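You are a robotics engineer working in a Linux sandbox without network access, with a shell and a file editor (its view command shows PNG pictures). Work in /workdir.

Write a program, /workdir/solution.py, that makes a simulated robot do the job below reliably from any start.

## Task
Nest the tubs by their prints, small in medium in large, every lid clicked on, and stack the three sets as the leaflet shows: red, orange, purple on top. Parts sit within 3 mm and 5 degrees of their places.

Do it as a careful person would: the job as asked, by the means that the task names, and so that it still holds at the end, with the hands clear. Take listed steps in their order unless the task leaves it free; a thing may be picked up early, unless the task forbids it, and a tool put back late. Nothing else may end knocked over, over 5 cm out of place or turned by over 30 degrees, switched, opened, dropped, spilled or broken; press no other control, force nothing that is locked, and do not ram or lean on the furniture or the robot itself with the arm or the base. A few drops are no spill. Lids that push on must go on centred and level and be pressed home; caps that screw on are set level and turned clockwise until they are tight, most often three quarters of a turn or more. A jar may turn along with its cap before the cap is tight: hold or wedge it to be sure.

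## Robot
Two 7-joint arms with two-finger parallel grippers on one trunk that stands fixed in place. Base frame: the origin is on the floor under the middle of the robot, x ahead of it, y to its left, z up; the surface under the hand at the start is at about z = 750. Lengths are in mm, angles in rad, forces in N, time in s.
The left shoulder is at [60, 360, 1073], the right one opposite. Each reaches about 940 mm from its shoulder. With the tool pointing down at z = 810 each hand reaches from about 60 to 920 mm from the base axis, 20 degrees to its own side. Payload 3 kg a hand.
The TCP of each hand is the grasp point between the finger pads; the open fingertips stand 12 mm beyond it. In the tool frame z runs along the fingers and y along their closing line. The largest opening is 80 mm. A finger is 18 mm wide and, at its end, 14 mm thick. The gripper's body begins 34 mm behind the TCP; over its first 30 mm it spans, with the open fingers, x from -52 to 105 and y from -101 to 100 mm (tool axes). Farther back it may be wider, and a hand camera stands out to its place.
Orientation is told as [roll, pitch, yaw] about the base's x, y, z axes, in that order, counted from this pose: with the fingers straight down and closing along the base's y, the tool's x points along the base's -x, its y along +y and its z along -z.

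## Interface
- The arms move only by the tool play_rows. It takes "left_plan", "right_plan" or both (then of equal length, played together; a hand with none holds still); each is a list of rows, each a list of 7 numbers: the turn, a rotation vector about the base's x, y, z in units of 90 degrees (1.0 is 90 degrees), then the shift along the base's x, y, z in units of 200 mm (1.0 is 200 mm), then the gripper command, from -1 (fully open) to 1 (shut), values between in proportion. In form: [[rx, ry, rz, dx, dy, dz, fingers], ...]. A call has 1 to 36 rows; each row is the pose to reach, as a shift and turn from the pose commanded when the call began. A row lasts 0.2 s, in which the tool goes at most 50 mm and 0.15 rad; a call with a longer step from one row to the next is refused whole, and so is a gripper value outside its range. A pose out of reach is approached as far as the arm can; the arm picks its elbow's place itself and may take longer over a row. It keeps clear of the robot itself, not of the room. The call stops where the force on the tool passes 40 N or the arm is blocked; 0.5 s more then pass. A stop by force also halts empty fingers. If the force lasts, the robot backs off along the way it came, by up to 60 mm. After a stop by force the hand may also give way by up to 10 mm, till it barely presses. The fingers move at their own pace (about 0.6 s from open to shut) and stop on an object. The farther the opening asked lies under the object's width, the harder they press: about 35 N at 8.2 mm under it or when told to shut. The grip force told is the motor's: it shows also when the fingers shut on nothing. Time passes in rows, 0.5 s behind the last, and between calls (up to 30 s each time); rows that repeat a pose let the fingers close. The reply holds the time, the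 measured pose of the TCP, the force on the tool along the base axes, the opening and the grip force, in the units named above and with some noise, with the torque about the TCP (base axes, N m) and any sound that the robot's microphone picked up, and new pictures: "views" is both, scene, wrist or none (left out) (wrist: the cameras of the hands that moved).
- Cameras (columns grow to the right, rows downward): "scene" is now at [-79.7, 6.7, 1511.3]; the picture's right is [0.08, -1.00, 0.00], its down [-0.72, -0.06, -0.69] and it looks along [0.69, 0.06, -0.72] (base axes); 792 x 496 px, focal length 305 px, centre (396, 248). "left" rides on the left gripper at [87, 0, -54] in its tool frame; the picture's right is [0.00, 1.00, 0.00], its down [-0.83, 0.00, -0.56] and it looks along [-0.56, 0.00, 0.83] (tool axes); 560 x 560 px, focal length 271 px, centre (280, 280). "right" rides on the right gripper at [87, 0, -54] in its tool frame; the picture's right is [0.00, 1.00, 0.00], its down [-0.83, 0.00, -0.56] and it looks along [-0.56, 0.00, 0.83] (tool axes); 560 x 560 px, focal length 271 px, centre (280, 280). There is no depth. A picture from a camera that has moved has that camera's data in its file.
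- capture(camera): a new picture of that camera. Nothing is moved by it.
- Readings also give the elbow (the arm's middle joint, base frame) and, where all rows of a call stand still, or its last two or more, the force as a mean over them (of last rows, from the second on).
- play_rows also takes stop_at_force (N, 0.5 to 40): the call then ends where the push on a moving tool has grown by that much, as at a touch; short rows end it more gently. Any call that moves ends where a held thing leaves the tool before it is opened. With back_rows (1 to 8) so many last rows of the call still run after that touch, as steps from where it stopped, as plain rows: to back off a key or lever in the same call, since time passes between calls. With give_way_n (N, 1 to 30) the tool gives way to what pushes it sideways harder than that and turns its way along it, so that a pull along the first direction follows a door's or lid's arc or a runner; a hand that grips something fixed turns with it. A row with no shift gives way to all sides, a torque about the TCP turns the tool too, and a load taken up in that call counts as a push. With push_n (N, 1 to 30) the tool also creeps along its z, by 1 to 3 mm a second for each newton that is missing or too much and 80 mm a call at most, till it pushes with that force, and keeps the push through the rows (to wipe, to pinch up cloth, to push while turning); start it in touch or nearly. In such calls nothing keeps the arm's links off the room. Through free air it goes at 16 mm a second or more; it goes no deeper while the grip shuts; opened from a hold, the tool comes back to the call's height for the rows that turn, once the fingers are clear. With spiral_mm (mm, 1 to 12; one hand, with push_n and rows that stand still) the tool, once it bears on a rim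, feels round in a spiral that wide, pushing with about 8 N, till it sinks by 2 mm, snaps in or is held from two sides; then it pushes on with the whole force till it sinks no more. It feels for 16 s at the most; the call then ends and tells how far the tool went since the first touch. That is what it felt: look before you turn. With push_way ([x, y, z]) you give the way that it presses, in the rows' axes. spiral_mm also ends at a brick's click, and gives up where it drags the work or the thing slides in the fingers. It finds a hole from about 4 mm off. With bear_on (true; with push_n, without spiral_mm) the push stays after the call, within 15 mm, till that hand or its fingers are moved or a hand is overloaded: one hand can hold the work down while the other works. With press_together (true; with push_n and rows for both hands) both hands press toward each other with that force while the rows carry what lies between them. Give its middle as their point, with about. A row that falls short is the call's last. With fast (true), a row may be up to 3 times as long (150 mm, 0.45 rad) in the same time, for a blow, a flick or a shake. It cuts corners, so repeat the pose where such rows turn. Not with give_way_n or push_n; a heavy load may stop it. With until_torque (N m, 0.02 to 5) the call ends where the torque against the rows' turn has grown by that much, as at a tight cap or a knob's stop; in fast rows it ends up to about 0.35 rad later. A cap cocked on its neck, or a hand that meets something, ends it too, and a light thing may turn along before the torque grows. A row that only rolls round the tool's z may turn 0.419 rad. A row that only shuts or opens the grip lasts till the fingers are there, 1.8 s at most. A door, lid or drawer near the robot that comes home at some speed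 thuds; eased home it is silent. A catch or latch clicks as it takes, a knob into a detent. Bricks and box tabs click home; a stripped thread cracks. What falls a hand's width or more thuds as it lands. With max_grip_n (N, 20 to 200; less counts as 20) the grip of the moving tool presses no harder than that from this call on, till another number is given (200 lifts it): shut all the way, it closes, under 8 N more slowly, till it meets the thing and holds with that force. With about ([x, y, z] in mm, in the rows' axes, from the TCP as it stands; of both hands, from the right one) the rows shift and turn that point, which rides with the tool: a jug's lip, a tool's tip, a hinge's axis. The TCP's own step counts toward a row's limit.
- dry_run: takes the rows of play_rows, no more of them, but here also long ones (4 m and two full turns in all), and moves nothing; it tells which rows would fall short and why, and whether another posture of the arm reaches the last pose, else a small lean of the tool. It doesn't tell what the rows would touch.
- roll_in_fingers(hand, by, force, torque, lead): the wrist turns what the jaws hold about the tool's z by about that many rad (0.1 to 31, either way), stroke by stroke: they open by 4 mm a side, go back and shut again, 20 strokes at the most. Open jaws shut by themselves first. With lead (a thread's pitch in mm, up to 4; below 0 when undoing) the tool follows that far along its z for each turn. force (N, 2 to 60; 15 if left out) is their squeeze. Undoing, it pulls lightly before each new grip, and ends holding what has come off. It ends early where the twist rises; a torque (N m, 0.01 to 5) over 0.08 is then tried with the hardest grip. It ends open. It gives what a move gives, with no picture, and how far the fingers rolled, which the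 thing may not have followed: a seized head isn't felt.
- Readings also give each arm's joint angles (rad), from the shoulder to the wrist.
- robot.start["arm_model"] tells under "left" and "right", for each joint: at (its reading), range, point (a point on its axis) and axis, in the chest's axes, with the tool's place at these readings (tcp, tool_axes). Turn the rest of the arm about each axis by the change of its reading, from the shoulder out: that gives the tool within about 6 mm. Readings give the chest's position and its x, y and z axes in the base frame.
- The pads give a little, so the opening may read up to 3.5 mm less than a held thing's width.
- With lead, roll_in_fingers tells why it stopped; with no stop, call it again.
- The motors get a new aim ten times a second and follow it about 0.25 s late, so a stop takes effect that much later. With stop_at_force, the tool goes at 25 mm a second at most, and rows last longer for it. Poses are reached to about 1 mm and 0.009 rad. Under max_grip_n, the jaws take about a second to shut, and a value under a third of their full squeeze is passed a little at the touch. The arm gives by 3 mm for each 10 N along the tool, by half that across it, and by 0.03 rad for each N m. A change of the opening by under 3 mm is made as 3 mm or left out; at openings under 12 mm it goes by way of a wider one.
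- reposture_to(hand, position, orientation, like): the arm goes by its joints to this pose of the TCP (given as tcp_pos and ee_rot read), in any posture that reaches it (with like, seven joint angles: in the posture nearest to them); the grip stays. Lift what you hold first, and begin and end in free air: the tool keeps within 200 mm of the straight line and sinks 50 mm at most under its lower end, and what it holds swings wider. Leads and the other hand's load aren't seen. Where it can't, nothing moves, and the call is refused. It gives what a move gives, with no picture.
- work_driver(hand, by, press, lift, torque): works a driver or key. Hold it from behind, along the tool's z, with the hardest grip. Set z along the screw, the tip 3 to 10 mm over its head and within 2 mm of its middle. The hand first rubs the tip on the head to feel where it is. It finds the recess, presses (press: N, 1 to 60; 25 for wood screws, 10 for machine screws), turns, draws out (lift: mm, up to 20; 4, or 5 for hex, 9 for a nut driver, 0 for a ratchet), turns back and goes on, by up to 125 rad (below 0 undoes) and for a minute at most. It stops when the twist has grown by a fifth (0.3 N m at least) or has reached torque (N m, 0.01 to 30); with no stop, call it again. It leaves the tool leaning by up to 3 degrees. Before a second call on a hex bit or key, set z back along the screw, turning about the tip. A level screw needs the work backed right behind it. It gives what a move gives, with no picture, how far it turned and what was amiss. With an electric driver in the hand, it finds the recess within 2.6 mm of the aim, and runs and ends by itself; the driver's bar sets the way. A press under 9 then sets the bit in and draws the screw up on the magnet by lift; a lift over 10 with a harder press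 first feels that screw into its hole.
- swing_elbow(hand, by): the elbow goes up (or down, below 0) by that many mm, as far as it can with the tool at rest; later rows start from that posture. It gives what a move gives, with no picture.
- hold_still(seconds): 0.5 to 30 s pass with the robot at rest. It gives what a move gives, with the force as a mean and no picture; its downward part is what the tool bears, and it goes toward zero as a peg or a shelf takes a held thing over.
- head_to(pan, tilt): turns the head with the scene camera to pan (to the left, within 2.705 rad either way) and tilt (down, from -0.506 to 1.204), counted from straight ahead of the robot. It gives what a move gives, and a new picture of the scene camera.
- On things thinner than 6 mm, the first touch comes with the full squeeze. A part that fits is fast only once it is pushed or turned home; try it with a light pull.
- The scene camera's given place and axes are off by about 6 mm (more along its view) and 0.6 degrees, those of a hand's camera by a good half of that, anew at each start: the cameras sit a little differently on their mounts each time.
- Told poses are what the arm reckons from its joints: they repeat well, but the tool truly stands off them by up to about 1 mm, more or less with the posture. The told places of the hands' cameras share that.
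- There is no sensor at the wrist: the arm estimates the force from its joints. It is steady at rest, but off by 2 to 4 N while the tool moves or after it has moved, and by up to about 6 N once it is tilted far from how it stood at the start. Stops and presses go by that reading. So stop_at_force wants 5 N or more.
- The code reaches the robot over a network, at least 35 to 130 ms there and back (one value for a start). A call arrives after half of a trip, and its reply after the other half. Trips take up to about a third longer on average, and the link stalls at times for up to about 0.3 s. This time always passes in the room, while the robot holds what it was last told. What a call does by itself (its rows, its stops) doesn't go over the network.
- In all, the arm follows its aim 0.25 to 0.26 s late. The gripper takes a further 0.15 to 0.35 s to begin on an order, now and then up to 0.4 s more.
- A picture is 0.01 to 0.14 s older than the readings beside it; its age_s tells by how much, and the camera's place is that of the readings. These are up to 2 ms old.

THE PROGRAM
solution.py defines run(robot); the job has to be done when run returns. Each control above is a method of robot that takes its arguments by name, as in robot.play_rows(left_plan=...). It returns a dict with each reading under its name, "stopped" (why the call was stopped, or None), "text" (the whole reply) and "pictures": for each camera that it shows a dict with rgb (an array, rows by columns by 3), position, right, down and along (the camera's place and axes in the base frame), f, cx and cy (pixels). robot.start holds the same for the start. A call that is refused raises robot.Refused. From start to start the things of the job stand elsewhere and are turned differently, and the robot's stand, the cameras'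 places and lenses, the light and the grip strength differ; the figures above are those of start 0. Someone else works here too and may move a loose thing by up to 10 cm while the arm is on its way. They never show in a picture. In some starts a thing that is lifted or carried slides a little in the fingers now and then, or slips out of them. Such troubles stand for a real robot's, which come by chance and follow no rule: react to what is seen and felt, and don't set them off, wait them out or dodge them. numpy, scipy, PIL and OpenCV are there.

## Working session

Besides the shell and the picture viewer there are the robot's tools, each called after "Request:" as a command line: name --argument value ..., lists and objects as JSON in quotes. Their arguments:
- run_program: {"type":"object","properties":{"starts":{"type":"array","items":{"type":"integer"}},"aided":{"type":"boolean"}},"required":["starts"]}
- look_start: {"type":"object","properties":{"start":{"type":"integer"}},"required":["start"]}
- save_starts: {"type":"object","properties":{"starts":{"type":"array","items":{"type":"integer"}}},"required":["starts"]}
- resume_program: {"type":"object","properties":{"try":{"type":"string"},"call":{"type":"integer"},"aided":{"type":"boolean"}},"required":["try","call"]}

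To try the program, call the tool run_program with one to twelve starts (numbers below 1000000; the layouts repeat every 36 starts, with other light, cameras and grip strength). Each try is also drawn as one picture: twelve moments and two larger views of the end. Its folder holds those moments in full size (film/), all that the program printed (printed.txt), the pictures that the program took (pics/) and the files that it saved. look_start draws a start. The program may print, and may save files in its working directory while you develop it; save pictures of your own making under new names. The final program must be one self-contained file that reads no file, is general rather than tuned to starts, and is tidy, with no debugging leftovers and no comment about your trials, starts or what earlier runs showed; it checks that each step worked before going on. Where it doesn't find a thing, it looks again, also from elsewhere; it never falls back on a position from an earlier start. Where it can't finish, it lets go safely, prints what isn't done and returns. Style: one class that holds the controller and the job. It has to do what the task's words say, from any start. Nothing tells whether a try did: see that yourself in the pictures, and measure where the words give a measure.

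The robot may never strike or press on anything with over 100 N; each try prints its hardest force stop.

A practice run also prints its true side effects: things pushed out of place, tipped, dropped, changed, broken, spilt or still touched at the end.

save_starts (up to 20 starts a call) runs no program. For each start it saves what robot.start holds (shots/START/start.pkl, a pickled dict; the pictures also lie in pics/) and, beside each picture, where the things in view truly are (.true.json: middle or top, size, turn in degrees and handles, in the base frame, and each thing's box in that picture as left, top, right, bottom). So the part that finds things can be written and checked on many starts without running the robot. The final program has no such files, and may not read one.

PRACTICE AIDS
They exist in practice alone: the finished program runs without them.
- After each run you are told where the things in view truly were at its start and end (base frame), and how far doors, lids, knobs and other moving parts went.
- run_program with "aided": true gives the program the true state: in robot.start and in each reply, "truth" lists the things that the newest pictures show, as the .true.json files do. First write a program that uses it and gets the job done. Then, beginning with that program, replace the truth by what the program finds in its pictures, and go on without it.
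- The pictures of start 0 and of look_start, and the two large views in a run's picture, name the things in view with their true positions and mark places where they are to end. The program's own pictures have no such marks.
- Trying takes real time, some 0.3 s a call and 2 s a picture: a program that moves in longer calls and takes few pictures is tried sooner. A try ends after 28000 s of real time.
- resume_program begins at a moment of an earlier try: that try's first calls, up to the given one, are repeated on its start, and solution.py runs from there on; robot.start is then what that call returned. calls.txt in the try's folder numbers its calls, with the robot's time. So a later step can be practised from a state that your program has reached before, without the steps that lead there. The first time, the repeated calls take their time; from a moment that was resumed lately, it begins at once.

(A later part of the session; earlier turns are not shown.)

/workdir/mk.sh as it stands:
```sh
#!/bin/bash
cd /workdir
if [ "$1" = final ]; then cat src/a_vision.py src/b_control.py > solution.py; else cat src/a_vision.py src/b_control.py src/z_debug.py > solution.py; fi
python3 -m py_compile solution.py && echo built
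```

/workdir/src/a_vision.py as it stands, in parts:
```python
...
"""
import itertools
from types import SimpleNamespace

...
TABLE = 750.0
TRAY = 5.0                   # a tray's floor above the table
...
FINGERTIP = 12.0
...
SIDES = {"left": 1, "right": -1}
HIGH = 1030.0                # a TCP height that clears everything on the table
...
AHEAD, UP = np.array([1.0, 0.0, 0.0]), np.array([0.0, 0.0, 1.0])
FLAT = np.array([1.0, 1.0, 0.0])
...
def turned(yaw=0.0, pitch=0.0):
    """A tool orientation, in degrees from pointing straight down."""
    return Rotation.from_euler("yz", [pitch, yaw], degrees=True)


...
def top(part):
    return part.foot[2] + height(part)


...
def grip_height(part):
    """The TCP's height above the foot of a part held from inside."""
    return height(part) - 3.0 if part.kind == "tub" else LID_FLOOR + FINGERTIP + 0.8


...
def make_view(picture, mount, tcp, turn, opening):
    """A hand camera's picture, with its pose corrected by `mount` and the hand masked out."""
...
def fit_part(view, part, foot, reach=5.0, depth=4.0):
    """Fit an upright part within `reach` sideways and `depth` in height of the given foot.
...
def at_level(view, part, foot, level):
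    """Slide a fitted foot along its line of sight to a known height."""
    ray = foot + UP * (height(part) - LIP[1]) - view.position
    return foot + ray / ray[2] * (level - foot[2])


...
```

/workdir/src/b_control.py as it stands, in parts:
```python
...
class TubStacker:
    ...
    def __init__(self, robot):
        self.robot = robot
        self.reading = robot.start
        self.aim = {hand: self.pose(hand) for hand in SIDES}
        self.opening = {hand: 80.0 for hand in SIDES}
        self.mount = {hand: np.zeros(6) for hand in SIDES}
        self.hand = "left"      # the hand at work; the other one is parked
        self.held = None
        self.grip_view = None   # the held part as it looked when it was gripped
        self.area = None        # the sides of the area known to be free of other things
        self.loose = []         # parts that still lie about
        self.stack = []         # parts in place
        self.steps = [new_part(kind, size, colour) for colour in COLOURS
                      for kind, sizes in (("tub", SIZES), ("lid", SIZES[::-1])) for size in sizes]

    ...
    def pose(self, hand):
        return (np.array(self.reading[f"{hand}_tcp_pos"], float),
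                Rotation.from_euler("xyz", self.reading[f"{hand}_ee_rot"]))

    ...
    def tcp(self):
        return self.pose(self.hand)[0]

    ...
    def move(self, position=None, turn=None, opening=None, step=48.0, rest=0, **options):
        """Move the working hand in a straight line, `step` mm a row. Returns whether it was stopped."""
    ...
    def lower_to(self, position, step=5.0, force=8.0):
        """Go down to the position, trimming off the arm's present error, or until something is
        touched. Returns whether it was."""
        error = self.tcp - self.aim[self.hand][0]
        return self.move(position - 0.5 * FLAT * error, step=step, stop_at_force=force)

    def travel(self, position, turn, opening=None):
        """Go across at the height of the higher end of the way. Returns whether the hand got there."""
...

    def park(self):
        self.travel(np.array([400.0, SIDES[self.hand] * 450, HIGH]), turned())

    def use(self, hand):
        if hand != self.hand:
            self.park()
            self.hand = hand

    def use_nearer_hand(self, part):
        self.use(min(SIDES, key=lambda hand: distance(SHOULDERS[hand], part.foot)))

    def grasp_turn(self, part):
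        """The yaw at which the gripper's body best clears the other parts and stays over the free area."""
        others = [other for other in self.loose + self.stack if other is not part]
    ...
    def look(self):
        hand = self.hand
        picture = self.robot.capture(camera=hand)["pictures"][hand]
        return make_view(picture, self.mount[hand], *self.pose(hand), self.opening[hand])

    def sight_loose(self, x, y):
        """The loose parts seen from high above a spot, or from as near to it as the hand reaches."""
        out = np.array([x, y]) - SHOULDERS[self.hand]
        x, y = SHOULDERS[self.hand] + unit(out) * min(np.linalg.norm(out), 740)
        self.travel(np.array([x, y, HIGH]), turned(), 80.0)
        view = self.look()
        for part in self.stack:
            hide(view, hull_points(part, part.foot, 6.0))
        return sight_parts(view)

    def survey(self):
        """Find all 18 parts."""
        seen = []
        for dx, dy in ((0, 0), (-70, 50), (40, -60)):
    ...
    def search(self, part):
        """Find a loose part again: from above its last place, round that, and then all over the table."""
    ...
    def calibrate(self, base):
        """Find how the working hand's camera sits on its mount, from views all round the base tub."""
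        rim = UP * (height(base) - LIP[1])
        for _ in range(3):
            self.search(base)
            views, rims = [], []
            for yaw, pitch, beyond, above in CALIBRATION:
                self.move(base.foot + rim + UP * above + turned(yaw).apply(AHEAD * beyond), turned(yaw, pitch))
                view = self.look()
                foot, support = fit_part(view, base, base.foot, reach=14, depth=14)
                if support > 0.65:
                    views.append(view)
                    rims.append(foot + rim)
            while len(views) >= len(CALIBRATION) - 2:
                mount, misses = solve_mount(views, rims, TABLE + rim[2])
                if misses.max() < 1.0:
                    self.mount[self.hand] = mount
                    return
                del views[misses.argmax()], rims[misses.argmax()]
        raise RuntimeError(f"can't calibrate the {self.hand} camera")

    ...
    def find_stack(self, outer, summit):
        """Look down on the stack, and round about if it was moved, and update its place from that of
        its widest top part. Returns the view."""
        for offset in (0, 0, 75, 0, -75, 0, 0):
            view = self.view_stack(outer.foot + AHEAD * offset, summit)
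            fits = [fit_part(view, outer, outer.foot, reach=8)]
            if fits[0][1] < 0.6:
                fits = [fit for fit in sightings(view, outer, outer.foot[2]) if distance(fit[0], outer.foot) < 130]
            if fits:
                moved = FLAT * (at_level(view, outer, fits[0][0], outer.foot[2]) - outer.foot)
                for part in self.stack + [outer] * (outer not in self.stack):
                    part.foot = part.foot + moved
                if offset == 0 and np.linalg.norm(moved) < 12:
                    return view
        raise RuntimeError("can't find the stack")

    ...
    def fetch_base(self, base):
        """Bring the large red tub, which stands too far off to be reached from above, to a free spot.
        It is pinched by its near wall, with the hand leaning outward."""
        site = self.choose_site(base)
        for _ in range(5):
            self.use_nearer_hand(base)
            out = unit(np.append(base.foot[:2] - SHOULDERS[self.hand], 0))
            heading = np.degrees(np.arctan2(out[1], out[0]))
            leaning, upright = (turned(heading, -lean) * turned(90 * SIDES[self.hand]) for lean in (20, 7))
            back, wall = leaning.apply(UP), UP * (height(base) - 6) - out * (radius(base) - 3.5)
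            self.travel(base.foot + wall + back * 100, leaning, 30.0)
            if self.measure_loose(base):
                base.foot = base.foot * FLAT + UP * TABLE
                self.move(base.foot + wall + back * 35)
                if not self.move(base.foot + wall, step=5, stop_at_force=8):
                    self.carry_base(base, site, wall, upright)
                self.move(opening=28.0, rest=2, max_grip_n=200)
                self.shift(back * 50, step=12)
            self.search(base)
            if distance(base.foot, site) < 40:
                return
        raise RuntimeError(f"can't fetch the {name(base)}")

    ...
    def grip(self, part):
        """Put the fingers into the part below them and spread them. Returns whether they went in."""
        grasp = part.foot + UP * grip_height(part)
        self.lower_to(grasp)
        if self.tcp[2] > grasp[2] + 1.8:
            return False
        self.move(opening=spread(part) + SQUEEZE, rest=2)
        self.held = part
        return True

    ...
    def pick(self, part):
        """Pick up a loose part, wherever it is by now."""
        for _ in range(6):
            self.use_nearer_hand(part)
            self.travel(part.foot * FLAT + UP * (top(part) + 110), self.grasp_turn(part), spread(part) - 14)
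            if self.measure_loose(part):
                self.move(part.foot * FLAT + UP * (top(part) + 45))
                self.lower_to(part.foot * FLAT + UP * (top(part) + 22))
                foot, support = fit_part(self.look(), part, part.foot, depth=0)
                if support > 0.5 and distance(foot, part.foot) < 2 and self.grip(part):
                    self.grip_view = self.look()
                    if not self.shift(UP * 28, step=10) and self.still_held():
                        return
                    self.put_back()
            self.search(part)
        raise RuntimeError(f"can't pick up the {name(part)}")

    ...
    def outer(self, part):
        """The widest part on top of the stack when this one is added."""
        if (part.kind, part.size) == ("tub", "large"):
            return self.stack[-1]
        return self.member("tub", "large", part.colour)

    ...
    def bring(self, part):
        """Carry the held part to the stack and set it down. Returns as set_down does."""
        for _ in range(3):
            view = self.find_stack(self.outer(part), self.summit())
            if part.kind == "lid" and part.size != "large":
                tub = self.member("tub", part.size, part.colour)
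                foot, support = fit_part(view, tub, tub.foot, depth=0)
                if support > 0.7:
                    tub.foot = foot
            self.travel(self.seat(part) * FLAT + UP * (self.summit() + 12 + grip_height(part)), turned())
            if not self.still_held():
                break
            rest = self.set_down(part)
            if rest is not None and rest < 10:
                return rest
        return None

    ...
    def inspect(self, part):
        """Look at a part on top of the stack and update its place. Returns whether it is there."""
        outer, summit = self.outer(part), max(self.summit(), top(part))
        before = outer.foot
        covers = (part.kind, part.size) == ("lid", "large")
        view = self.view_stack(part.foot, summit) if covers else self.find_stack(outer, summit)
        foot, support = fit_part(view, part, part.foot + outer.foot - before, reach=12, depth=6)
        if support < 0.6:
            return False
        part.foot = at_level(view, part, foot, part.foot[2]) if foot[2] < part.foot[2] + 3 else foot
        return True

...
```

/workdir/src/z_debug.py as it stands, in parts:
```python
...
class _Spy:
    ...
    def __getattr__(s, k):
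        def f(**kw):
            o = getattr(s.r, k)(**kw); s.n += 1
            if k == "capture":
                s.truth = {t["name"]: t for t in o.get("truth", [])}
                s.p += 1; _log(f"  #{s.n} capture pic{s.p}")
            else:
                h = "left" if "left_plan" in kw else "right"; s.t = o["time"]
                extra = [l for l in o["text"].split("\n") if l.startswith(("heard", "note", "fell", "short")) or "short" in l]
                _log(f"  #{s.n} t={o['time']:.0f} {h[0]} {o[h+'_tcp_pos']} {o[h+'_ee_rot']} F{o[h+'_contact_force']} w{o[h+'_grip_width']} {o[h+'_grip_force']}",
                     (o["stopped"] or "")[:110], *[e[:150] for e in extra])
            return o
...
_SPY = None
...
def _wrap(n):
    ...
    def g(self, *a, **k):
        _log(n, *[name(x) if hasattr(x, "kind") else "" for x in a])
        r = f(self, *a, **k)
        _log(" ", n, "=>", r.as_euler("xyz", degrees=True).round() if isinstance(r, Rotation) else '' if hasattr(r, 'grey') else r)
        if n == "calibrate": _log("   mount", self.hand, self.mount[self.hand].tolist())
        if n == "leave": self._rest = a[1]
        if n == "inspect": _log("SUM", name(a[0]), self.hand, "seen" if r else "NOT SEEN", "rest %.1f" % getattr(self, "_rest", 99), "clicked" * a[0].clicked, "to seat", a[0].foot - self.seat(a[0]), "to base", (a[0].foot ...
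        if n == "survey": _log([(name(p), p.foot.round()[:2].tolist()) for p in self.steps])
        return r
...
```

Request:
resume_program --try "014_start13" --call 87

```text
start 13: the program ran to its end; ended at 176 s after 35 calls; force stops 0; side effects: none; picture: runs/016_start13/film.png
truly, at the start (base frame, mm): large printed tub middle [893.0, 80.0, 784.0], turned -147.0 degrees; medium printed tub middle [720.0, 238.0, 778.0], turned -90.0 degrees; small printed tub middle [579.0, 327.0, 772.0], turned -88.0 degrees; large orange print tub middle [766.0, 661.0, 789.0], turned -90.0 degrees; medium orange print tub middle [681.0, 519.0, 783.0], turned -90.0 degrees; small orange print tub middle [535.0, 679.0, 777.0], turned -90.0 degrees; large grape print tub middle [738.0, -243.0, 789.0], turned -89.0 degrees; medium grape print tub middle [649.0, -103.0, 783.0], turned -89.0 degrees; small grape print tub middle [507.0, -267.0, 777.0], turned -89.0 degrees; large lid middle [728.0, 379.0, 755.0], turned -90.0 degrees; medium lid middle [656.0, 34.0, 755.0], turned -90.0 degrees; small lid middle [598.0, 167.0, 755.0], turned -88.0 degrees; large orange lid middle [556.0, 533.0, 760.0], turned -90.0 degrees; medium orange lid middle [642.0, 669.0, 760.0], turned -90.0 degrees; small orange lid middle [784.0, 517.0, 760.0], turned -90.0 degrees; large purple lid middle [524.0, -120.0, 760.0], turned -89.0 degrees
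truly, at the end (base frame, mm): large printed tub middle [410.0, 81.0, 784.0], turned -145.0 degrees; medium printed tub middle [720.0, 238.0, 778.0], turned -90.0 degrees; small printed tub middle [579.0, 327.0, 772.0], turned -88.0 degrees; large orange print tub middle [766.0, 661.0, 789.0], turned -90.0 degrees; medium orange print tub middle [681.0, 519.0, 783.0], turned -90.0 degrees; small orange print tub middle [535.0, 679.0, 777.0], turned -90.0 degrees; large grape print tub middle [738.0, -243.0, 789.0], turned -89.0 degrees; medium grape print tub middle [649.0, -103.0, 783.0], turned -89.0 degrees; small grape print tub middle [507.0, -267.0, 777.0], turned -89.0 degrees; large lid middle [728.0, 379.0, 755.0], turned -90.0 degrees; medium lid middle [656.0, 34.0, 755.0], turned -90.0 degrees; small lid middle [598.0, 167.0, 755.0], turned -88.0 degrees; large orange lid middle [556.0, 533.0, 760.0], turned -90.0 degrees; medium orange lid middle [642.0, 669.0, 760.0], turned -90.0 degrees; small orange lid middle [784.0, 517.0, 760.0], turned -90.0 degrees; large purple lid middle [524.0, -120.0, 760.0], turned -89.0 degrees
A [464.8  81.7 957.9] fit [414.607  73.982 745.836] 1.0 elbow [174.8, 384.0, 1378.1] joints [2.162, -0.272, -1.559, 2.384, -0.387, 0.799, 0.883]
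touch [399.3 320.1 760.7] [-2.0, 1.8, 0.7] [208.0, 545.1, 1298.1] [1.953, -0.642, -2.176, 2.693, -1.499, 0.511, 1.157] stopped in row 11 (left hand): the force on the tool changed by as much as was asked; the commanded pose now lies on the row's line, as far along as the tool got
A after touch [465.4  80.9 958. ] fit [414.602  74.07  745.823] 1.0 elbow [169.2, 374.0, 1380.1] joints [2.169, -0.236, -1.564, 2.384, -0.337, 0.784, 0.846]
time: 137.9
left_tcp_pos: [464.9, 199.8, 1029.8]
left_ee_rot: [0.004, -0.003, -0.002]
left_contact_force: [-1.2, 0.3, -0.4]
left_torque: [0.1, -0.04, -0.16]
left_grip_width: 43.0
left_grip_force: 0.1
left_joint angles: [0.223, -0.291, 0.152, 2.498, 0.047, 0.93, 0.339]
left_elbow: [45.1, 351.1, 1399. 3.5999999999999943 [0.223, -0.291, 0.152, 2.498, 0.047, 0.93, 0.339]
normal [465.3  81.1 957.4] fit [415.39   74.06  747.589] 1.0 elbow [126.9, 313.9, 1389.0] joints [0.302, -0.002, 0.3, 2.395, 0.005, 0.747, 0.599]
touch [399.3 320.8 763. ] [-1.1, -0.5, 1.0] [226.9, 341.1, 1353.1] [0.11, 0.284, 0.005, 2.848, 0.009, 0.01, 0.106] stopped in row 9 (left hand): the force on the tool changed by as much as was asked; the commanded pose now lies on the row's line, as far along as the tool got
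normal after touch [465.6  80.4 957.3] fit [415.621  73.694 747.482] 1.0 elbow [128.1, 313.0, 1389.2] joints [0.283, 0.002, 0.321, 2.389, 0.0, 0.752, 0.604]
time: 159.7
left_tcp_pos: [464.9, 199.9, 1029.7]
left_ee_rot: [0.002, 0.0, 0.004]
left_contact_force: [-0.2, 0.3, -1.4]
left_torque: [0.01, -0.08, -0.07]
left_grip_width: 43.0
left_grip_force: 0.0
left_joint angles: [2.473, 0.529, -2.147, 2.47, 0.51, 1.042, -0.016]
left_elbow: [8.1, 231.0, 1369.1]
r 4.899999999999977 [2.473, 0.529, -2.147, 2.47, 0.51, 1.042, -0.016]
flipped [465.1  81.4 958.6] fit [415.624  73.179 748.531] 1.0 elbow [70.1, 227.2, 1370.9] joints [2.166, 0.339, -1.573, 2.37, 0.464, 0.831, 0.262]
touch [400.3 320.4 761. ] [-1.9, 0.0, 1.4] [227.2, 471.8, 1331.0] [2.29, -0.445, -2.463, 2.709, -1.297, 0.286, 1.059] stopped in row 10 (left hand): the force on the tool changed by as much as was asked; the commanded pose now lies on the row's line, as far along as the tool got
flipped after touch [465.   82.1 958. ] fit [415.182  73.657 747.255] 1.0 elbow [128.0, 316.7, 1389.0] joints [1.667, -0.014, -1.066, 2.398, -0.016, 0.747, 0.609]
```

```bash
cd /workdir && python3 - <<'EOF'
s=open('src/b_control.py').read()
def rep(a,b):
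    global s
    assert s.count(a)==1,(s.count(a),a)
    s=s.replace(a,b)
rep('''        self.area = None  ''','''        self.bias = 0.0         # how much too high the stack looked when it was last seen
        self.area = None  ''')
rep('''    def park(self):
        self.travel(np.array([400.0, SIDES[self.hand] * 450, HIGH]), turned())
''','''    def park(self):
        self.travel(np.array([400.0, SIDES[self.hand] * 450, HIGH + 30]), turned())

    def untwist(self):
        """Bring a twisted upper arm back to its first posture: the arm's errors change with the posture."""
        joints = f"{self.hand}_joint angles"
        if abs(self.reading[joints][2]) > 0.9:
            self.park()
            with contextlib.suppress(self.robot.Refused):
                self.reading = self.robot.reposture_to(hand=self.hand, position=self.tcp.tolist(),
                                                       orientation=[0.0, 0.0, 0.0], like=self.robot.start[joints])
                self.aim[self.hand] = self.pose(self.hand)
''')
rep('''        for _ in range(3):
            self.search(base)
            views, rims''','''        for _ in range(3):
            self.untwist()
            self.search(base)
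            views, rims''')
rep('''        view = self.look()
        foot, support = fit_part(view, part, part.foot, reach=14, depth=8)
        if support < 0.6:
            return False
        level = min((TABLE, TABLE + TRAY), key=lambda level: abs(level - foot[2]))
        part.foot = at_level(view, part, foot, level) if foot[2] < level + 2.6 else foot
        return True
''','''        foot, support = fit_part(self.look(), part, part.foot, reach=14, depth=8)
        if support >= 0.6:
            part.foot = foot
        return support >= 0.6
''')
rep('''                base.foot = base.foot * FLAT + UP * TABLE
                self.move(base.foot + wall + back * 35)''','''                base.foot = at_level(self.view, base, base.foot, TABLE)
                self.move(base.foot + wall + back * 35)''')
rep('''        return make_view(picture, self.mount[hand], *self.pose(hand), self.opening[hand])
''','''        self.view = make_view(picture, self.mount[hand], *self.pose(hand), self.opening[hand])
        return self.view
''')
rep('''        self.held = None
        self.grip_view''','''        self.view = None        # the newest picture
        self.held = None
        self.grip_view''')
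rep('''                moved = FLAT * (at_level(view, outer, fits[0][0], outer.foot[2]) - outer.foot)
''','''                self.bias = fits[0][0][2] - outer.foot[2]
                moved = FLAT * (at_level(view, outer, fits[0][0], outer.foot[2]) - outer.foot)
''')
rep('''        """Put the fingers into the part below them and spread them. Returns whether they went in."""
        grasp = part.foot + UP * grip_height(part)
        self.lower_to(grasp)
        if self.tcp[2] > grasp[2] + 1.8:
            return False
''','''        """Put the fingers into the part below them, in a lid right down to the floor of its shallow
        recess, and spread them. Returns whether they went in."""
        grasp = part.foot + UP * grip_height(part)
        if part.kind == "tub":
            inside = not self.lower_to(grasp)
        else:
            inside = not self.lower_to(grasp + UP * 6) and self.lower_to(grasp - UP * 6, step=1.4, force=5)
        if not inside:
            return False
''')
rep('''            self.use_nearer_hand(part)
            self.travel(part.foot * FLAT + UP * (top(part) + 110)''','''            self.use_nearer_hand(part)
            self.untwist()
            self.travel(part.foot * FLAT + UP * (top(part) + 110)''')
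rep('''                foot, support = fit_part(view, tub, tub.foot, depth=0)
                if support > 0.7:
                    tub.foot = foot
''','''                foot, support = fit_part(view, tub, tub.foot + UP * self.bias, depth=0)
                if support > 0.7:
                    tub.foot = at_level(view, tub, foot, tub.foot[2])
''')
rep('''        foot, support = fit_part(view, part, part.foot + outer.foot - before, reach=12, depth=6)
        if support < 0.6:
            return False
        part.foot = at_level(view, part, foot, part.foot[2]) if foot[2] < part.foot[2] + 3 else foot
''','''        foot, support = fit_part(view, part, part.foot + outer.foot - before + UP * self.bias, reach=12, depth=6)
        if support < 0.6:
            return False
        level = foot[2] - self.bias
        part.foot = at_level(view, part, foot, level if level > part.foot[2] + 3.5 else part.foot[2])
''')
open('src/b_control.py','w').write(s)
s=open('src/a_vision.py').read()
rep('import itertools\n','import contextlib\nimport itertools\n')
rep('LID_FLOOR + FINGERTIP + 0.8','LID_FLOOR + FINGERTIP')
open('src/a_vision.py','w').write(s)
s=open('src/z_debug.py').read()
rep('''h = "left" if "left_plan" in kw else "right"''','''h = kw.get("hand") or ("left" if "left_plan" in kw else "right")''')
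rep('''w{o[h+'_grip_width']} {o[h+'_grip_force']}",''','''w{o[h+'_grip_width']} {o[h+'_grip_force']} q{np.array(o[h+'_joint angles'][:3])}", k * (k != "play_rows"),''')
rep('(o["stopped"] or "")[:110]','(o["stopped"] or "")[:70]')
rep('''"to base", (a[0].foot - self.stack[0].foot)[:2], "t", _SPY.t)''','''"to base", (a[0].foot - self.stack[0].foot)[:2], "bias %.1f" % self.bias, "t", _SPY.t)''')
open('src/z_debug.py','w').write(s)
EOF
./mk.sh
```

```text
built
```

Request:
run_program --starts '[13]' --aided true

```text
start 13: the program ran to its end; ended at 489 s after 384 calls; force stops 0; side effects: none; picture: runs/017_start13/film.png
truly, at the start (base frame, mm): large printed tub middle [893.0, 80.0, 784.0], turned -147.0 degrees; medium printed tub middle [720.0, 238.0, 778.0], turned -90.0 degrees; small printed tub middle [579.0, 327.0, 772.0], turned -88.0 degrees; large orange print tub middle [766.0, 661.0, 789.0], turned -90.0 degrees; medium orange print tub middle [681.0, 519.0, 783.0], turned -90.0 degrees; small orange print tub middle [535.0, 679.0, 777.0], turned -90.0 degrees; large grape print tub middle [738.0, -243.0, 789.0], turned -89.0 degrees; medium grape print tub middle [649.0, -103.0, 783.0], turned -89.0 degrees; small grape print tub middle [507.0, -267.0, 777.0], turned -89.0 degrees; large lid middle [728.0, 379.0, 755.0], turned -90.0 degrees; medium lid middle [656.0, 34.0, 755.0], turned -90.0 degrees; small lid middle [598.0, 167.0, 755.0], turned -88.0 degrees; large orange lid middle [556.0, 533.0, 760.0], turned -90.0 degrees; medium orange lid middle [642.0, 669.0, 760.0], turned -90.0 degrees; small orange lid middle [784.0, 517.0, 760.0], turned -90.0 degrees; large purple lid middle [524.0, -120.0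, 760.0], turned -89.0 degrees
truly, at the end (base frame, mm): large printed tub middle [410.0, 79.0, 784.0], turned -139.0 degrees; medium printed tub middle [409.0, 80.0, 781.0], turned -89.0 degrees; large orange print tub middle [766.0, 661.0, 789.0], turned -90.0 degrees; medium orange print tub middle [681.0, 519.0, 783.0], turned -90.0 degrees; small orange print tub middle [535.0, 679.0, 777.0], turned -90.0 degrees; large grape print tub middle [738.0, -243.0, 789.0], turned -89.0 degrees; medium grape print tub middle [649.0, -103.0, 783.0], turned -89.0 degrees; small grape print tub middle [507.0, -267.0, 777.0], turned -89.0 degrees; large lid middle [728.0, 380.0, 755.0], turned -89.0 degrees; medium lid middle [409.0, 80.0, 807.0], turned -31.0 degrees; large orange lid middle [556.0, 533.0, 760.0], turned -90.0 degrees; medium orange lid middle [642.0, 669.0, 760.0], turned -90.0 degrees; small orange lid middle [784.0, 517.0, 760.0], turned -90.0 degrees; large purple lid middle [524.0, -120.0, 760.0], turned -89.0 degrees; medium purple lid middle [614.0, -254.0, 760.0], turned -89.0 degrees; small purple lid middle [752.0, -99.0, 760.0], turned -89.0 degrees
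Stopped: can't place the large red lid. Not in place: large red lid, large orange tub, medium orange tub, small orange tub, small orange lid, medium orange lid, large orange lid, large purple tub, medium purple tub, small purple tub, small purple lid, medium purple lid, large purple lid
calls 384 time 488.8 cpu 22
```

```bash
cd /workdir && grep -E "SUM|reposture|misses|mount" runs/017_start13/log.txt | cut -c1-200; awk '/add small red lid/{p=1} p' runs/017_start13/log.txt | cut -c1-210 | head -190
```

```text
  #45 t=77 l [400.1, 448.6, 1060.3] [0.001, 0.002, -0.005] F[-0.9, 1.0, -0.1] w80.1 0.0 q[-0.07 -0.62 -0.17] reposture_to 
     misses [0.16 0.24 0.11 0.22 0.19 0.25 0.24 0.29 0.11]
   mount left [0.0016444905266364746, 0.0031249879584436258, -0.010846419999790559, 6.126115282230979, -3.12340989727635, -5.509476502287066]
     misses [0.17 0.31 0.14 0.17 0.26 0.17 0.09 0.05 0.14]
   mount right [0.0024702475183073103, -0.0027772792535927238, 0.005014459155286697, -4.59617260422688, -0.7417027927711546, -0.47590024409354714]
SUM medium red tub left seen rest -0.7  to seat [-0.9   0.32  0.  ] to base [-0.9   0.32] bias 0.2 t 154.7
SUM small red tub left seen rest -0.9  to seat [-1.18 -0.18  0.  ] to base [-1.18 -0.18] bias 0.3 t 185.1
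SUM small red lid left seen rest 5.0 clicked to seat [-2.19 -0.8   0.  ] to base [-2.19 -0.8 ] bias 0.2 t 217.2
SUM small red lid left seen rest 1.1 clicked to seat [-0.34 -0.29  0.  ] to base [-0.34 -0.29] bias 0.3 t 234.8
SUM medium red lid left seen rest 7.7  to seat [-1.12  0.66  7.7 ] to base [-1.93  0.71] bias 0.4 t 261.0
SUM medium red lid left seen rest 7.7  to seat [-1.44  0.79  7.7 ] to base [-2.24  0.85] bias 0.7 t 269.7
SUM medium red lid left seen rest 7.7  to seat [-1.43  0.73  7.7 ] to base [-2.24  0.79] bias 0.8 t 277.6
SUM medium red lid left seen rest 7.6  to seat [-0.11  0.56  7.6 ] to base [-0.91  0.62] bias 0.7 t 293.6
SUM medium red lid left seen rest 5.1 clicked to seat [-1.03  0.45  0.  ] to base [-1.03  0.45] bias 0.4 t 316.1
SUM large red lid left NOT SEEN rest 5.1  to seat [0. 0. 0.] to base [0. 0.] bias 0.5 t 353.4
SUM large red lid left NOT SEEN rest 5.1  to seat [0. 0. 0.] to base [0. 0.] bias 0.4 t 394.9
SUM large red lid left NOT SEEN rest 5.1  to seat [0. 0. 0.] to base [0. 0.] bias 0.1 t 438.8
SUM large red lid left NOT SEEN rest 5.1  to seat [0. 0. 0.] to base [0. 0.] bias 0.2 t 481.4
add small red lid
pick small red lid
grasp_turn small red lid
  grasp_turn => [0. 0. 0.]
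  #140 t=187 l [601.7, 162.6, 958.3] [0.0, 0.007, -0.002] F[-2.0, -0.1, -0.4] w16.3 0.1 q[ 0.52  0.23 -0.18]  
  #141 t=188 l [601.6, 162.8, 871.9] [0.003, 0.003, -0.002] F[-1.7, 0.8, 1.1] w16.3 0.0 q[ 0.5   0.38 -0.15]  
  #142 capture pic47
     fit small red lid from [601.5  162.43 752.5 ] -> [598.78 168.13 750.44] 1.0 ('TRUE', [598.0, 167.0], [750.0, 759.0], 0)
  #143 t=189 l [598.4, 168.4, 805.6] [0.003, 0.003, -0.002] F[0.8, 0.0, 0.2] w16.3 0.1 q[ 0.51  0.52 -0.15]  
  #144 t=190 l [598.7, 168.2, 781.8] [0.003, 0.003, -0.003] F[-0.7, 0.1, -0.9] w16.3 0.1 q[ 0.5   0.57 -0.14]  
  #145 capture pic48
     fit small red lid from [598.78 168.13 750.44] -> [598.71 167.49 750.44] 1.0 ('TRUE', [598.0, 167.0], [750.0, 759.0], 0)
  #146 t=192 l [598.6, 168.2, 773.5] [0.003, 0.003, -0.003] F[-1.1, 1.0, -0.7] w16.3 0.0 q[ 0.49  0.59 -0.14]  
  #147 t=193 l [598.8, 168.1, 768.5] [0.005, 0.003, -0.003] F[-1.7, 0.5, -0.3] w16.3 0.0 q[ 0.49  0.6  -0.13]  stopped in row 7 (left hand): the force on the tool changed by as much
  #148 t=195 l [598.7, 168.1, 768.6] [0.005, 0.003, -0.003] F[-2.2, 0.8, -0.6] w31.3 0.2 q[ 0.49  0.6  -0.13]  
  #149 capture pic49
  #150 t=196 l [599.2, 168.4, 796.6] [0.003, 0.003, -0.002] F[-1.9, 0.3, -1.8] w31.3 0.0 q[ 0.5   0.54 -0.15]  
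  #151 capture pic50
     likeness small red lid 0.42
  pick => None
bring small red lid
find_stack large red tub 
  #152 t=198 l [598.1, 169.0, 1053.5] [0.001, 0.003, 0.0] F[-0.3, -0.2, -0.6] w31.3 0.0 q[ 0.53  0.09 -0.19]  
  #153 t=199 l [489.3, 80.0, 1052.5] [-0.007, -0.003, 0.002] F[-0.4, 1.3, -1.8] w31.3 0.1 q[ 0.64 -0.09 -0.06]  
  #154 capture pic51
     fit large red tub from [409.62  79.46 750.  ] -> [409.34  79.27 750.06] 1.0 ('TRUE', [410.0, 79.0], [750.0, 818.0], 0)
  find_stack => 
     fit small red tub from [408.16  79.09 756.06] -> [407.82  78.94 756.06] 0.78 ('TRUE', [409.0, 79.0], [756.0, 800.0], 0)
  #155 t=200 l [407.4, 79.3, 1052.7] [-0.01, -0.002, 0.0] F[-0.6, 1.9, -0.8] w31.3 0.2 q[ 0.67 -0.29  0.01]  
  #156 t=202 l [407.6, 79.5, 847.7] [-0.009, 0.0, -0.002] F[-1.6, -0.5, -0.7] w31.3 0.1 q[0.65 0.15 0.03]  
  #157 capture pic52
     likeness small red lid 0.39
set_down small red lid
  #158 t=204 l [408.0, 79.1, 818.3] [-0.007, 0.0, -0.002] F[-2.7, 0.5, -0.9] w31.3 0.2 q[ 0.71  0.24 -0.02]  
  #159 t=205 l [408.1, 79.2, 814.5] [-0.007, -0.002, -0.002] F[-1.1, 1.0, 0.5] w31.3 0.2 q[ 0.71  0.25 -0.02]  stopped in row 6 (left hand): the force on the tool changed by as much
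  set_down => 5.0
  bring => 5.0
leave small red lid 
press
  #160 t=206 l [407.8, 78.9, 814.2] [-0.007, -0.002, -0.002] F[-2.0, 0.2, 5.2] w31.3 0.0 q[ 0.71  0.25 -0.02]  
  #161 t=208 l [408.0, 79.2, 811.8] [-0.007, -0.002, -0.002] F[-1.4, 0.5, 4.7] w31.1 0.1 q[ 0.71  0.26 -0.02]  
  #162 t=209 l [408.0, 78.7, 811.6] [-0.007, -0.003, -0.002] F[-0.3, 0.7, 6.7] w31.3 0.1 q[ 0.71  0.26 -0.03]  
  #163 t=210 l [408.6, 78.7, 811.3] [-0.009, -0.003, -0.002] F[-0.5, 0.9, 12.5] w31.3 0.1 q[ 0.71  0.26 -0.02]  
  #164 t=211 l [408.3, 78.7, 810.2] [-0.007, -0.003, -0.002] F[-1.6, 1.3, 13.0] w31.3 0.0 q[ 0.71  0.26 -0.03]   heard: snap
  #165 t=212 l [408.0, 78.7, 810.7] [-0.007, -0.002, -0.002] F[-1.3, -0.4, 1.9] w31.3 0.1 q[ 0.71  0.26 -0.02]  
  press => True
  #166 t=213 l [407.8, 78.9, 811.5] [-0.007, 0.0, -0.002] F[-1.0, 0.2, -0.3] w31.3 0.0 q[ 0.71  0.26 -0.02]  
  #167 t=214 l [407.7, 78.9, 811.5] [-0.007, 0.0, -0.002] F[-1.0, 0.1, 0.0] w21.2 0.1 q[ 0.71  0.26 -0.02]  
  #168 t=215 l [407.7, 79.0, 833.8] [-0.007, 0.0, -0.002] F[0.1, 0.5, -1.5] w21.2 0.0 q[ 0.71  0.19 -0.02]  
  leave => True
true_up small red lid 
inspect small red lid
find_stack large red tub 
  #169 t=216 l [407.5, 79.4, 958.2] [-0.011, 0.0, 0.0] F[0.6, -0.1, -0.6] w21.2 0.1 q[ 0.7  -0.13 -0.02]  
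  #170 t=217 l [463.7, 79.0, 957.9] [0.0, 0.003, 0.007] F[-2.2, -0.2, 0.7] w21.2 0.1 q[ 0.66 -0.   -0.05]  
  #171 capture pic53
     fit large red tub from [409.35  79.27 750.  ] -> [409.73  79.06 750.18] 1.0 ('TRUE', [410.0, 79.0], [750.0, 818.0], 0)
  find_stack => 
     fit small red lid from [408.42  78.49 792.68] -> [407.52  78.27 792.83] 0.99 ('TRUE', [408.0, 78.0], [793.0, 802.0], 0)
  inspect => True
SUM small red lid left seen rest 5.0 clicked to seat [-2.19 -0.8   0.  ] to base [-2.19 -0.8 ] bias 0.2 t 217.2
  #172 t=219 l [407.2, 78.5, 957.9] [0.0, 0.002, 0.007] F[0.4, -1.0, -0.4] w16.3 0.0 q[ 0.69 -0.13 -0.01]  
  #173 t=220 l [407.2, 78.0, 842.8] [0.002, 0.0, 0.007] F[-0.2, 0.2, 0.4] w16.3 0.1 q[0.68 0.17 0.01]  
  #174 t=222 l [407.8, 78.4, 815.5] [0.002, 0.0, 0.006] F[0.4, 0.5, -1.0] w16.3 0.1 q[0.67 0.25 0.01]  
  #175 t=224 l [407.8, 77.9, 810.6] [0.002, 0.0, 0.006] F[-0.6, -0.6, 0.0] w16.3 0.1 q[0.68 0.26 0.01]  stopped in row 6 (left hand): the force on the tool changed by as much
  #176 t=225 l [407.8, 77.9, 810.6] [0.002, 0.0, 0.006] F[-0.5, -0.6, 0.1] w31.3 0.1 q[0.68 0.26 0.01]  
  #177 t=226 l [407.4, 78.1, 816.9] [0.002, 0.0, 0.006] F[-1.5, 0.2, -1.3] w31.3 0.1 q[0.67 0.24 0.01]  
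  #178 t=227 l [409.4, 78.7, 817.7] [0.002, 0.0, 0.007] F[-1.2, 1.1, 0.7] w31.3 0.1 q[0.67 0.24 0.01]  
set_down small red lid
  #179 t=229 l [409.8, 78.7, 810.6] [0.002, 0.0, 0.007] F[-0.6, 1.2, 0.7] w31.3 0.1 q[0.67 0.27 0.01]  stopped in row 9 (left hand): the force on the tool changed by as much
  set_down => 1.1000000000000227
leave small red lid 
  #180 t=230 l [408.6, 78.6, 811.4] [0.002, 0.0, 0.005] F[0.0, 0.5, -0.2] w31.3 0.0 q[0.67 0.26 0.01]  
  #181 t=232 l [409.6, 78.6, 811.6] [0.002, 0.0, 0.005] F[0.1, -0.2, 0.3] w21.2 0.1 q[0.67 0.26 0.01]  
  #182 t=233 l [409.5, 79.0, 833.9] [0.002, 0.0, 0.007] F[-1.6, -0.1, -1.0] w21.2 0.1 q[0.67 0.19 0.01]  
  leave => True
inspect small red lid
find_stack large red tub 
  #183 t=234 l [408.5, 78.7, 957.6] [0.0, 0.0, 0.007] F[-0.2, 0.1, -0.2] w21.2 0.0 q[ 0.66 -0.12  0.02]  
  #184 t=235 l [464.2, 79.6, 957.2] [0.002, 0.003, -0.003] F[-2.7, 0.8, -0.2] w21.2 0.1 q[ 0.62  0.   -0.01]  
  #185 capture pic54
     fit large red tub from [409.76  79.06 750.  ] -> [409.55  79.33 750.3 ] 1.0 ('TRUE', [410.0, 79.0], [750.0, 818.0], 0)
  find_stack => 
     fit small red lid from [409.65  78.96 792.8 ] -> [409.17  79.04 793.07] 1.0 ('TRUE', [409.0, 79.0], [793.0, 802.0], 0)
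  inspect => True
SUM small red lid left seen rest 1.1 clicked to seat [-0.34 -0.29  0.  ] to base [-0.34 -0.29] bias 0.3 t 234.8
  true_up => True
  add => None
add medium red lid
pick medium red lid
grasp_turn medium red lid
  grasp_turn => [  0.   0. -60.]
  #186 t=237 l [657.0, 33.8, 957.7] [-0.002, 0.006, -1.045] F[-0.5, -0.5, -1.2] w40.1 0.1 q[0.45 0.52 0.06]  
  #187 t=238 l [657.2, 34.4, 872.2] [-0.002, 0.005, -1.047] F[-2.5, 0.3, 0.2] w40.1 0.1 q[0.47 0.64 0.03]  
  #188 capture pic55
     fit medium red lid from [657.43  33.29 752.5 ] -> [656.39  34.3  748.85] 0.99 ('TRUE', [656.0, 34.0], [750.0, 759.0], 0)
  #189 t=239 l [656.0, 34.7, 803.6] [0.0, 0.005, -1.049] F[-0.3, 0.0, -0.1] w40.1 0.0 q[0.47 0.76 0.03]  
  #190 t=241 l [655.9, 34.7, 780.0] [-0.002, 0.005, -1.049] F[-2.0, -0.5, 0.3] w40.1 0.0 q[0.47 0.81 0.03]  
  #191 capture pic56
     fit medium red lid from [656.39  34.3  748.85] -> [656.54  33.62 748.85] 0.78 ('TRUE', [656.0, 34.0], [750.0, 759.0], 0)
  #192 t=242 l [656.0, 34.2, 772.1] [-0.002, 0.007, -1.049] F[-1.6, 1.7, 1.8] w40.1 0.0 q[0.47 0.82 0.03]  
  #193 t=244 l [656.5, 34.0, 768.2] [0.0, 0.005, -1.049] F[-1.5, 0.8, 1.1] w40.1 0.0 q[0.47 0.83 0.03]  stopped in row 5 (left hand): the force on the tool changed by as much
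  #194 t=245 l [656.5, 34.0, 768.2] [0.0, 0.005, -1.049] F[-1.4, 1.1, 0.8] w55.1 0.0 q[0.47 0.83 0.03]  
  #195 capture pic57
  #196 t=246 l [656.4, 34.4, 796.2] [0.0, 0.005, -1.049] F[-1.2, 1.5, -0.8] w55.1 0.0 q[0.47 0.77 0.03]  
  #197 capture pic58
     likeness medium red lid 0.38
  pick => None
bring medium red lid
find_stack large red tub 
  #198 t=248 l [656.3, 34.7, 1053.2] [-0.002, 0.005, -1.045] F[-0.8, -0.9, -1.3] w55.1 0.0 q[0.45 0.42 0.06]  
  #199 t=250 l [489.7, 79.7, 1052.8] [0.002, 0.0, 0.004] F[0.3, -1.0, -1.0] w55.1 0.1 q[ 0.53 -0.08  0.04]  
  #200 capture pic59
     fit large red tub from [409.61  79.32 750.  ] -> [409.17  80.08 750.38] 1.0 ('TRUE', [410.0, 79.0], [750.0, 818.0], 0)
  find_stack => 
     fit medium red tub from [408.29  80.39 753.38] -> [408.37  80.13 753.38] 1.0 ('TRUE', [409.0, 79.0], [753.0, 809.0], 0)
  #201 t=251 l [408.1, 81.2, 1052.3] [-0.001, -0.003, -0.002] F[-0.4, -0.3, -1.5] w55.1 0.1 q[ 0.57 -0.29  0.1 ]  
  #202 t=253 l [407.9, 80.4, 847.8] [0.0, -0.002, -0.004] F[-1.0, 0.8, -0.3] w55.1 0.2 q[0.55 0.15 0.12]  
  #203 capture pic60
     likeness medium red lid 0.3
set_down medium red lid
  #204 t=254 l [408.1, 80.8, 827.8] [0.0, -0.002, -0.004] F[-1.4, -0.3, 0.4] w55.1 0.2 q[0.56 0.21 0.11]  
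  #205 t=256 l [408.7, 79.8, 826.2] [-0.005, -0.005, -0.005] F[-0.7, 0.7, -1.9] w55.1 0.0 q[0.61 0.21 0.06]  stopped in row 4 (left hand): the force on the tool changed by as much
  set_down => 7.7000000000000455
  bring => 7.7000000000000455
leave medium red lid 
  #206 t=256 l [407.9, 80.8, 827.4] [-0.005, -0.005, -0.004] F[0.0, 0.9, -1.0] w55.1 0.1 q[0.61 0.21 0.06]  
  #207 t=258 l [407.8, 80.5, 827.5] [0.003, -0.003, -0.003] F[-0.4, 0.3, -0.5] w45.1 0.1 q[0.62 0.21 0.05]  
  #208 t=259 l [407.6, 80.2, 849.6] [0.003, -0.003, -0.003] F[0.4, 1.1, -0.6] w45.1 0.0 q[0.61 0.14 0.06]  
  leave => False
true_up medium red lid 
inspect medium red lid
find_stack large red tub 
  #209 t=260 l [407.8, 80.0, 958.9] [0.0, -0.003, -0.004] F[-1.5, -0.1, -1.8] w45.1 0.1 q[ 0.61 -0.13  0.07]  
  #210 t=261 l [464.1, 81.1, 958.6] [0.001, 0.007, 0.005] F[-0.8, -0.3, -0.2] w45.1 0.0 q[ 0.56 -0.    0.04]  
  #211 capture pic61
     fit large red tub from [409.18  80.07 750.  ] -> [409.84  79.07 750.37] 1.0 ('TRUE', [410.0, 79.0], [750.0, 818.0], 0)
  find_stack => 
     fit medium red lid from [409.43  78.78 809.57] -> [408.66  79.63 805.45] 1.0 ('TRUE', [408.0, 80.0], [806.0, 815.0], 0)
  inspect => True
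SUM medium red lid left seen rest 7.7  to seat [-1.12  0.66  7.7 ] to base [-1.93  0.71] bias 0.4 t 261.0
  #212 t=263 l [407.3, 80.3, 958.6] [0.0, 0.005, 0.005] F[-0.1, -0.2, -0.8] w40.1 0.0 q[ 0.6  -0.13  0.08]  
  #213 t=264 l [407.3, 80.3, 844.1] [0.002, 0.003, 0.003] F[-1.5, -0.4, -0.2] w40.1 0.1 q[0.59 0.16 0.09]  
  #214 t=265 l [407.5, 79.6, 832.4] [0.002, 0.003, 0.003] F[-1.2, -0.1, 0.8] w40.1 0.1 q[0.59 0.2  0.08]  
  #215 t=267 l [408.2, 79.9, 820.7] [0.002, 0.003, 0.003] F[-1.0, 0.1, 1.0] w40.1 0.1 q[0.59 0.23 0.07]  
inspect medium red lid
find_stack large red tub 
  #216 t=269 l [407.7, 80.5, 958.9] [0.006, 0.0, 0.005] F[-1.3, 0.4, -1.1] w40.1 0.0 q[ 0.57 -0.13  0.11]  
  #217 t=270 l [464.1, 79.9, 958.9] [0.007, 0.003, 0.005] F[-0.1, 0.7, -0.2] w40.1 0.1 q[ 0.53 -0.    0.07]  
  #218 capture pic62
     fit large red tub from [409.91  79.05 750.  ] -> [410.07  79.19 750.69] 1.0 ('TRUE', [410.0, 79.0], [750.0, 818.0], 0)
  find_stack => 
     fit medium red lid from [408.27  79.88 809.89] -> [409.09  79.85 802.79] 1.0 ('TRUE', [409.0, 80.0], [803.0, 813.0], 0)
  inspect => True
SUM medium red lid left seen rest 7.7  to seat [-1.44  0.79  7.7 ] to base [-2.24  0.85] bias 0.7 t 269.7
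  #219 t=271 l [407.5, 80.7, 957.8] [0.005, -0.002, 0.005] F[-0.7, 0.6, 0.2] w40.1 0.0 q[ 0.56 -0.13  0.12]  
  #220 t=272 l [407.1, 80.7, 844.5] [0.007, 0.0, 0.004] F[-1.4, 0.5, 1.3] w40.1 0.1 q[0.56 0.16 0.11]  
  #221 t=273 l [407.7, 80.5, 831.8] [0.007, 0.0, 0.005] F[-1.1, 0.2, -0.5] w40.1 0.0 q[0.56 0.2  0.11]  
  #222 t=275 l [407.6, 80.1, 820.9] [0.007, 0.0, 0.004] F[-2.4, 0.5, 2.8] w40.0 0.1 q[0.61 0.23 0.06]  
inspect medium red lid
find_stack large red tub 
  #223 t=277 l [407.3, 80.7, 958.9] [0.006, 0.0, 0.005] F[-0.8, -0.4, -1.8] w40.1 0.1 q[ 0.59 -0.13  0.09]  
  #224 t=278 l [464.3, 79.6, 958.6] [0.007, 0.003, 0.003] F[-1.2, -0.1, -1.5] w40.1 0.1 q[0.55 0.   0.05]  
  #225 capture pic63
     fit large red tub from [410.2   79.17 750.  ] -> [410.    79.19 750.8 ] 1.0 ('TRUE', [410.0, 79.0], [750.0, 818.0], 0)
  find_stack => 
     fit medium red lid from [407.9   80.02 810.  ] -> [409.02  79.8  802.91] 1.0 ('TRUE', [409.0, 80.0], [803.0, 813.0], 0)
  inspect => True
SUM medium red lid left seen rest 7.7  to seat [-1.43  0.73  7.7 ] to base [-2.24  0.79] bias 0.8 t 277.6
  #226 t=279 l [407.2, 80.5, 958.7] [0.005, -0.002, 0.006] F[-0.2, -0.3, -0.9] w40.1 0.1 q[ 0.58 -0.13  0.09]  
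  #227 t=280 l [407.8, 80.4, 843.9] [0.007, 0.001, 0.004] F[-1.0, -1.0, 0.2] w40.1 0.1 q[0.58 0.16 0.09]  
  #228 t=281 l [407.1, 80.6, 832.1] [0.007, 0.0, 0.004] F[0.6, 0.1, -0.9] w40.1 0.1 q[0.58 0.2  0.09]  
  #229 t=284 l [407.8, 79.8, 820.9] [0.007, 0.0, 0.004] F[-0.1, 0.6, 0.4] w40.1 0.1 q[0.58 0.23 0.09]  stopped in row 9 (left hand): the force on the tool changed by as much
  #230 t=285 l [407.8, 79.8, 821.0] [0.007, 0.0, 0.004] F[0.0, 0.6, 0.6] w55.1 0.0 q[0.58 0.23 0.09]  
  #231 t=286 l [407.8, 80.0, 827.2] [0.007, 0.0, 0.004] F[-0.2, 0.0, -1.7] w55.1 0.0 q[0.58 0.21 0.09]  
  #232 t=287 l [408.8, 79.3, 827.3] [0.007, 0.0, 0.004] F[-0.8, 0.0, -1.8] w55.1 0.0 q[0.58 0.21 0.09]  
set_down medium red lid
  #233 t=288 l [409.6, 79.0, 826.1] [0.007, 0.0, 0.004] F[-1.9, -0.9, -0.9] w55.1 0.0 q[0.58 0.22 0.09]  stopped in row 4 (left hand): the force on the tool changed by as much
  set_down => 7.600000000000023
leave medium red lid 
  #234 t=289 l [409.6, 79.0, 827.6] [0.007, 0.0, 0.004] F[-1.5, -0.6, -1.0] w55.1 0.1 q[0.58 0.21 0.09]  
  #235 t=290 l [409.6, 79.0, 827.6] [0.007, 0.0, 0.004] F[-1.5, -0.6, -0.8] w45.1 0.1 q[0.58 0.21 0.09]  
  #236 t=292 l [409.5, 79.5, 849.7] [0.007, 0.0, 0.005] F[-1.4, -0.6, -0.9] w45.1 0.0 q[0.57 0.15 0.1 ]  
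  leave => False
inspect medium red lid
find_stack large red tub 
  #237 t=293 l [408.8, 79.1, 958.5] [0.005, 0.0, 0.004] F[-2.7, 0.7, -2.3] w45.1 0.0 q[ 0.56 -0.13  0.12]  
  #238 t=294 l [465.2, 79.7, 958.6] [-0.004, 0.009, 0.002] F[-1.2, 0.4, 0.3] w45.1 0.0 q[0.52 0.   0.08]  
  #239 capture pic64
     fit large red tub from [410.15  79.17 750.  ] -> [409.91  79.22 750.69] 0.99 ('TRUE', [410.0, 79.0], [750.0, 818.0], 0)
```

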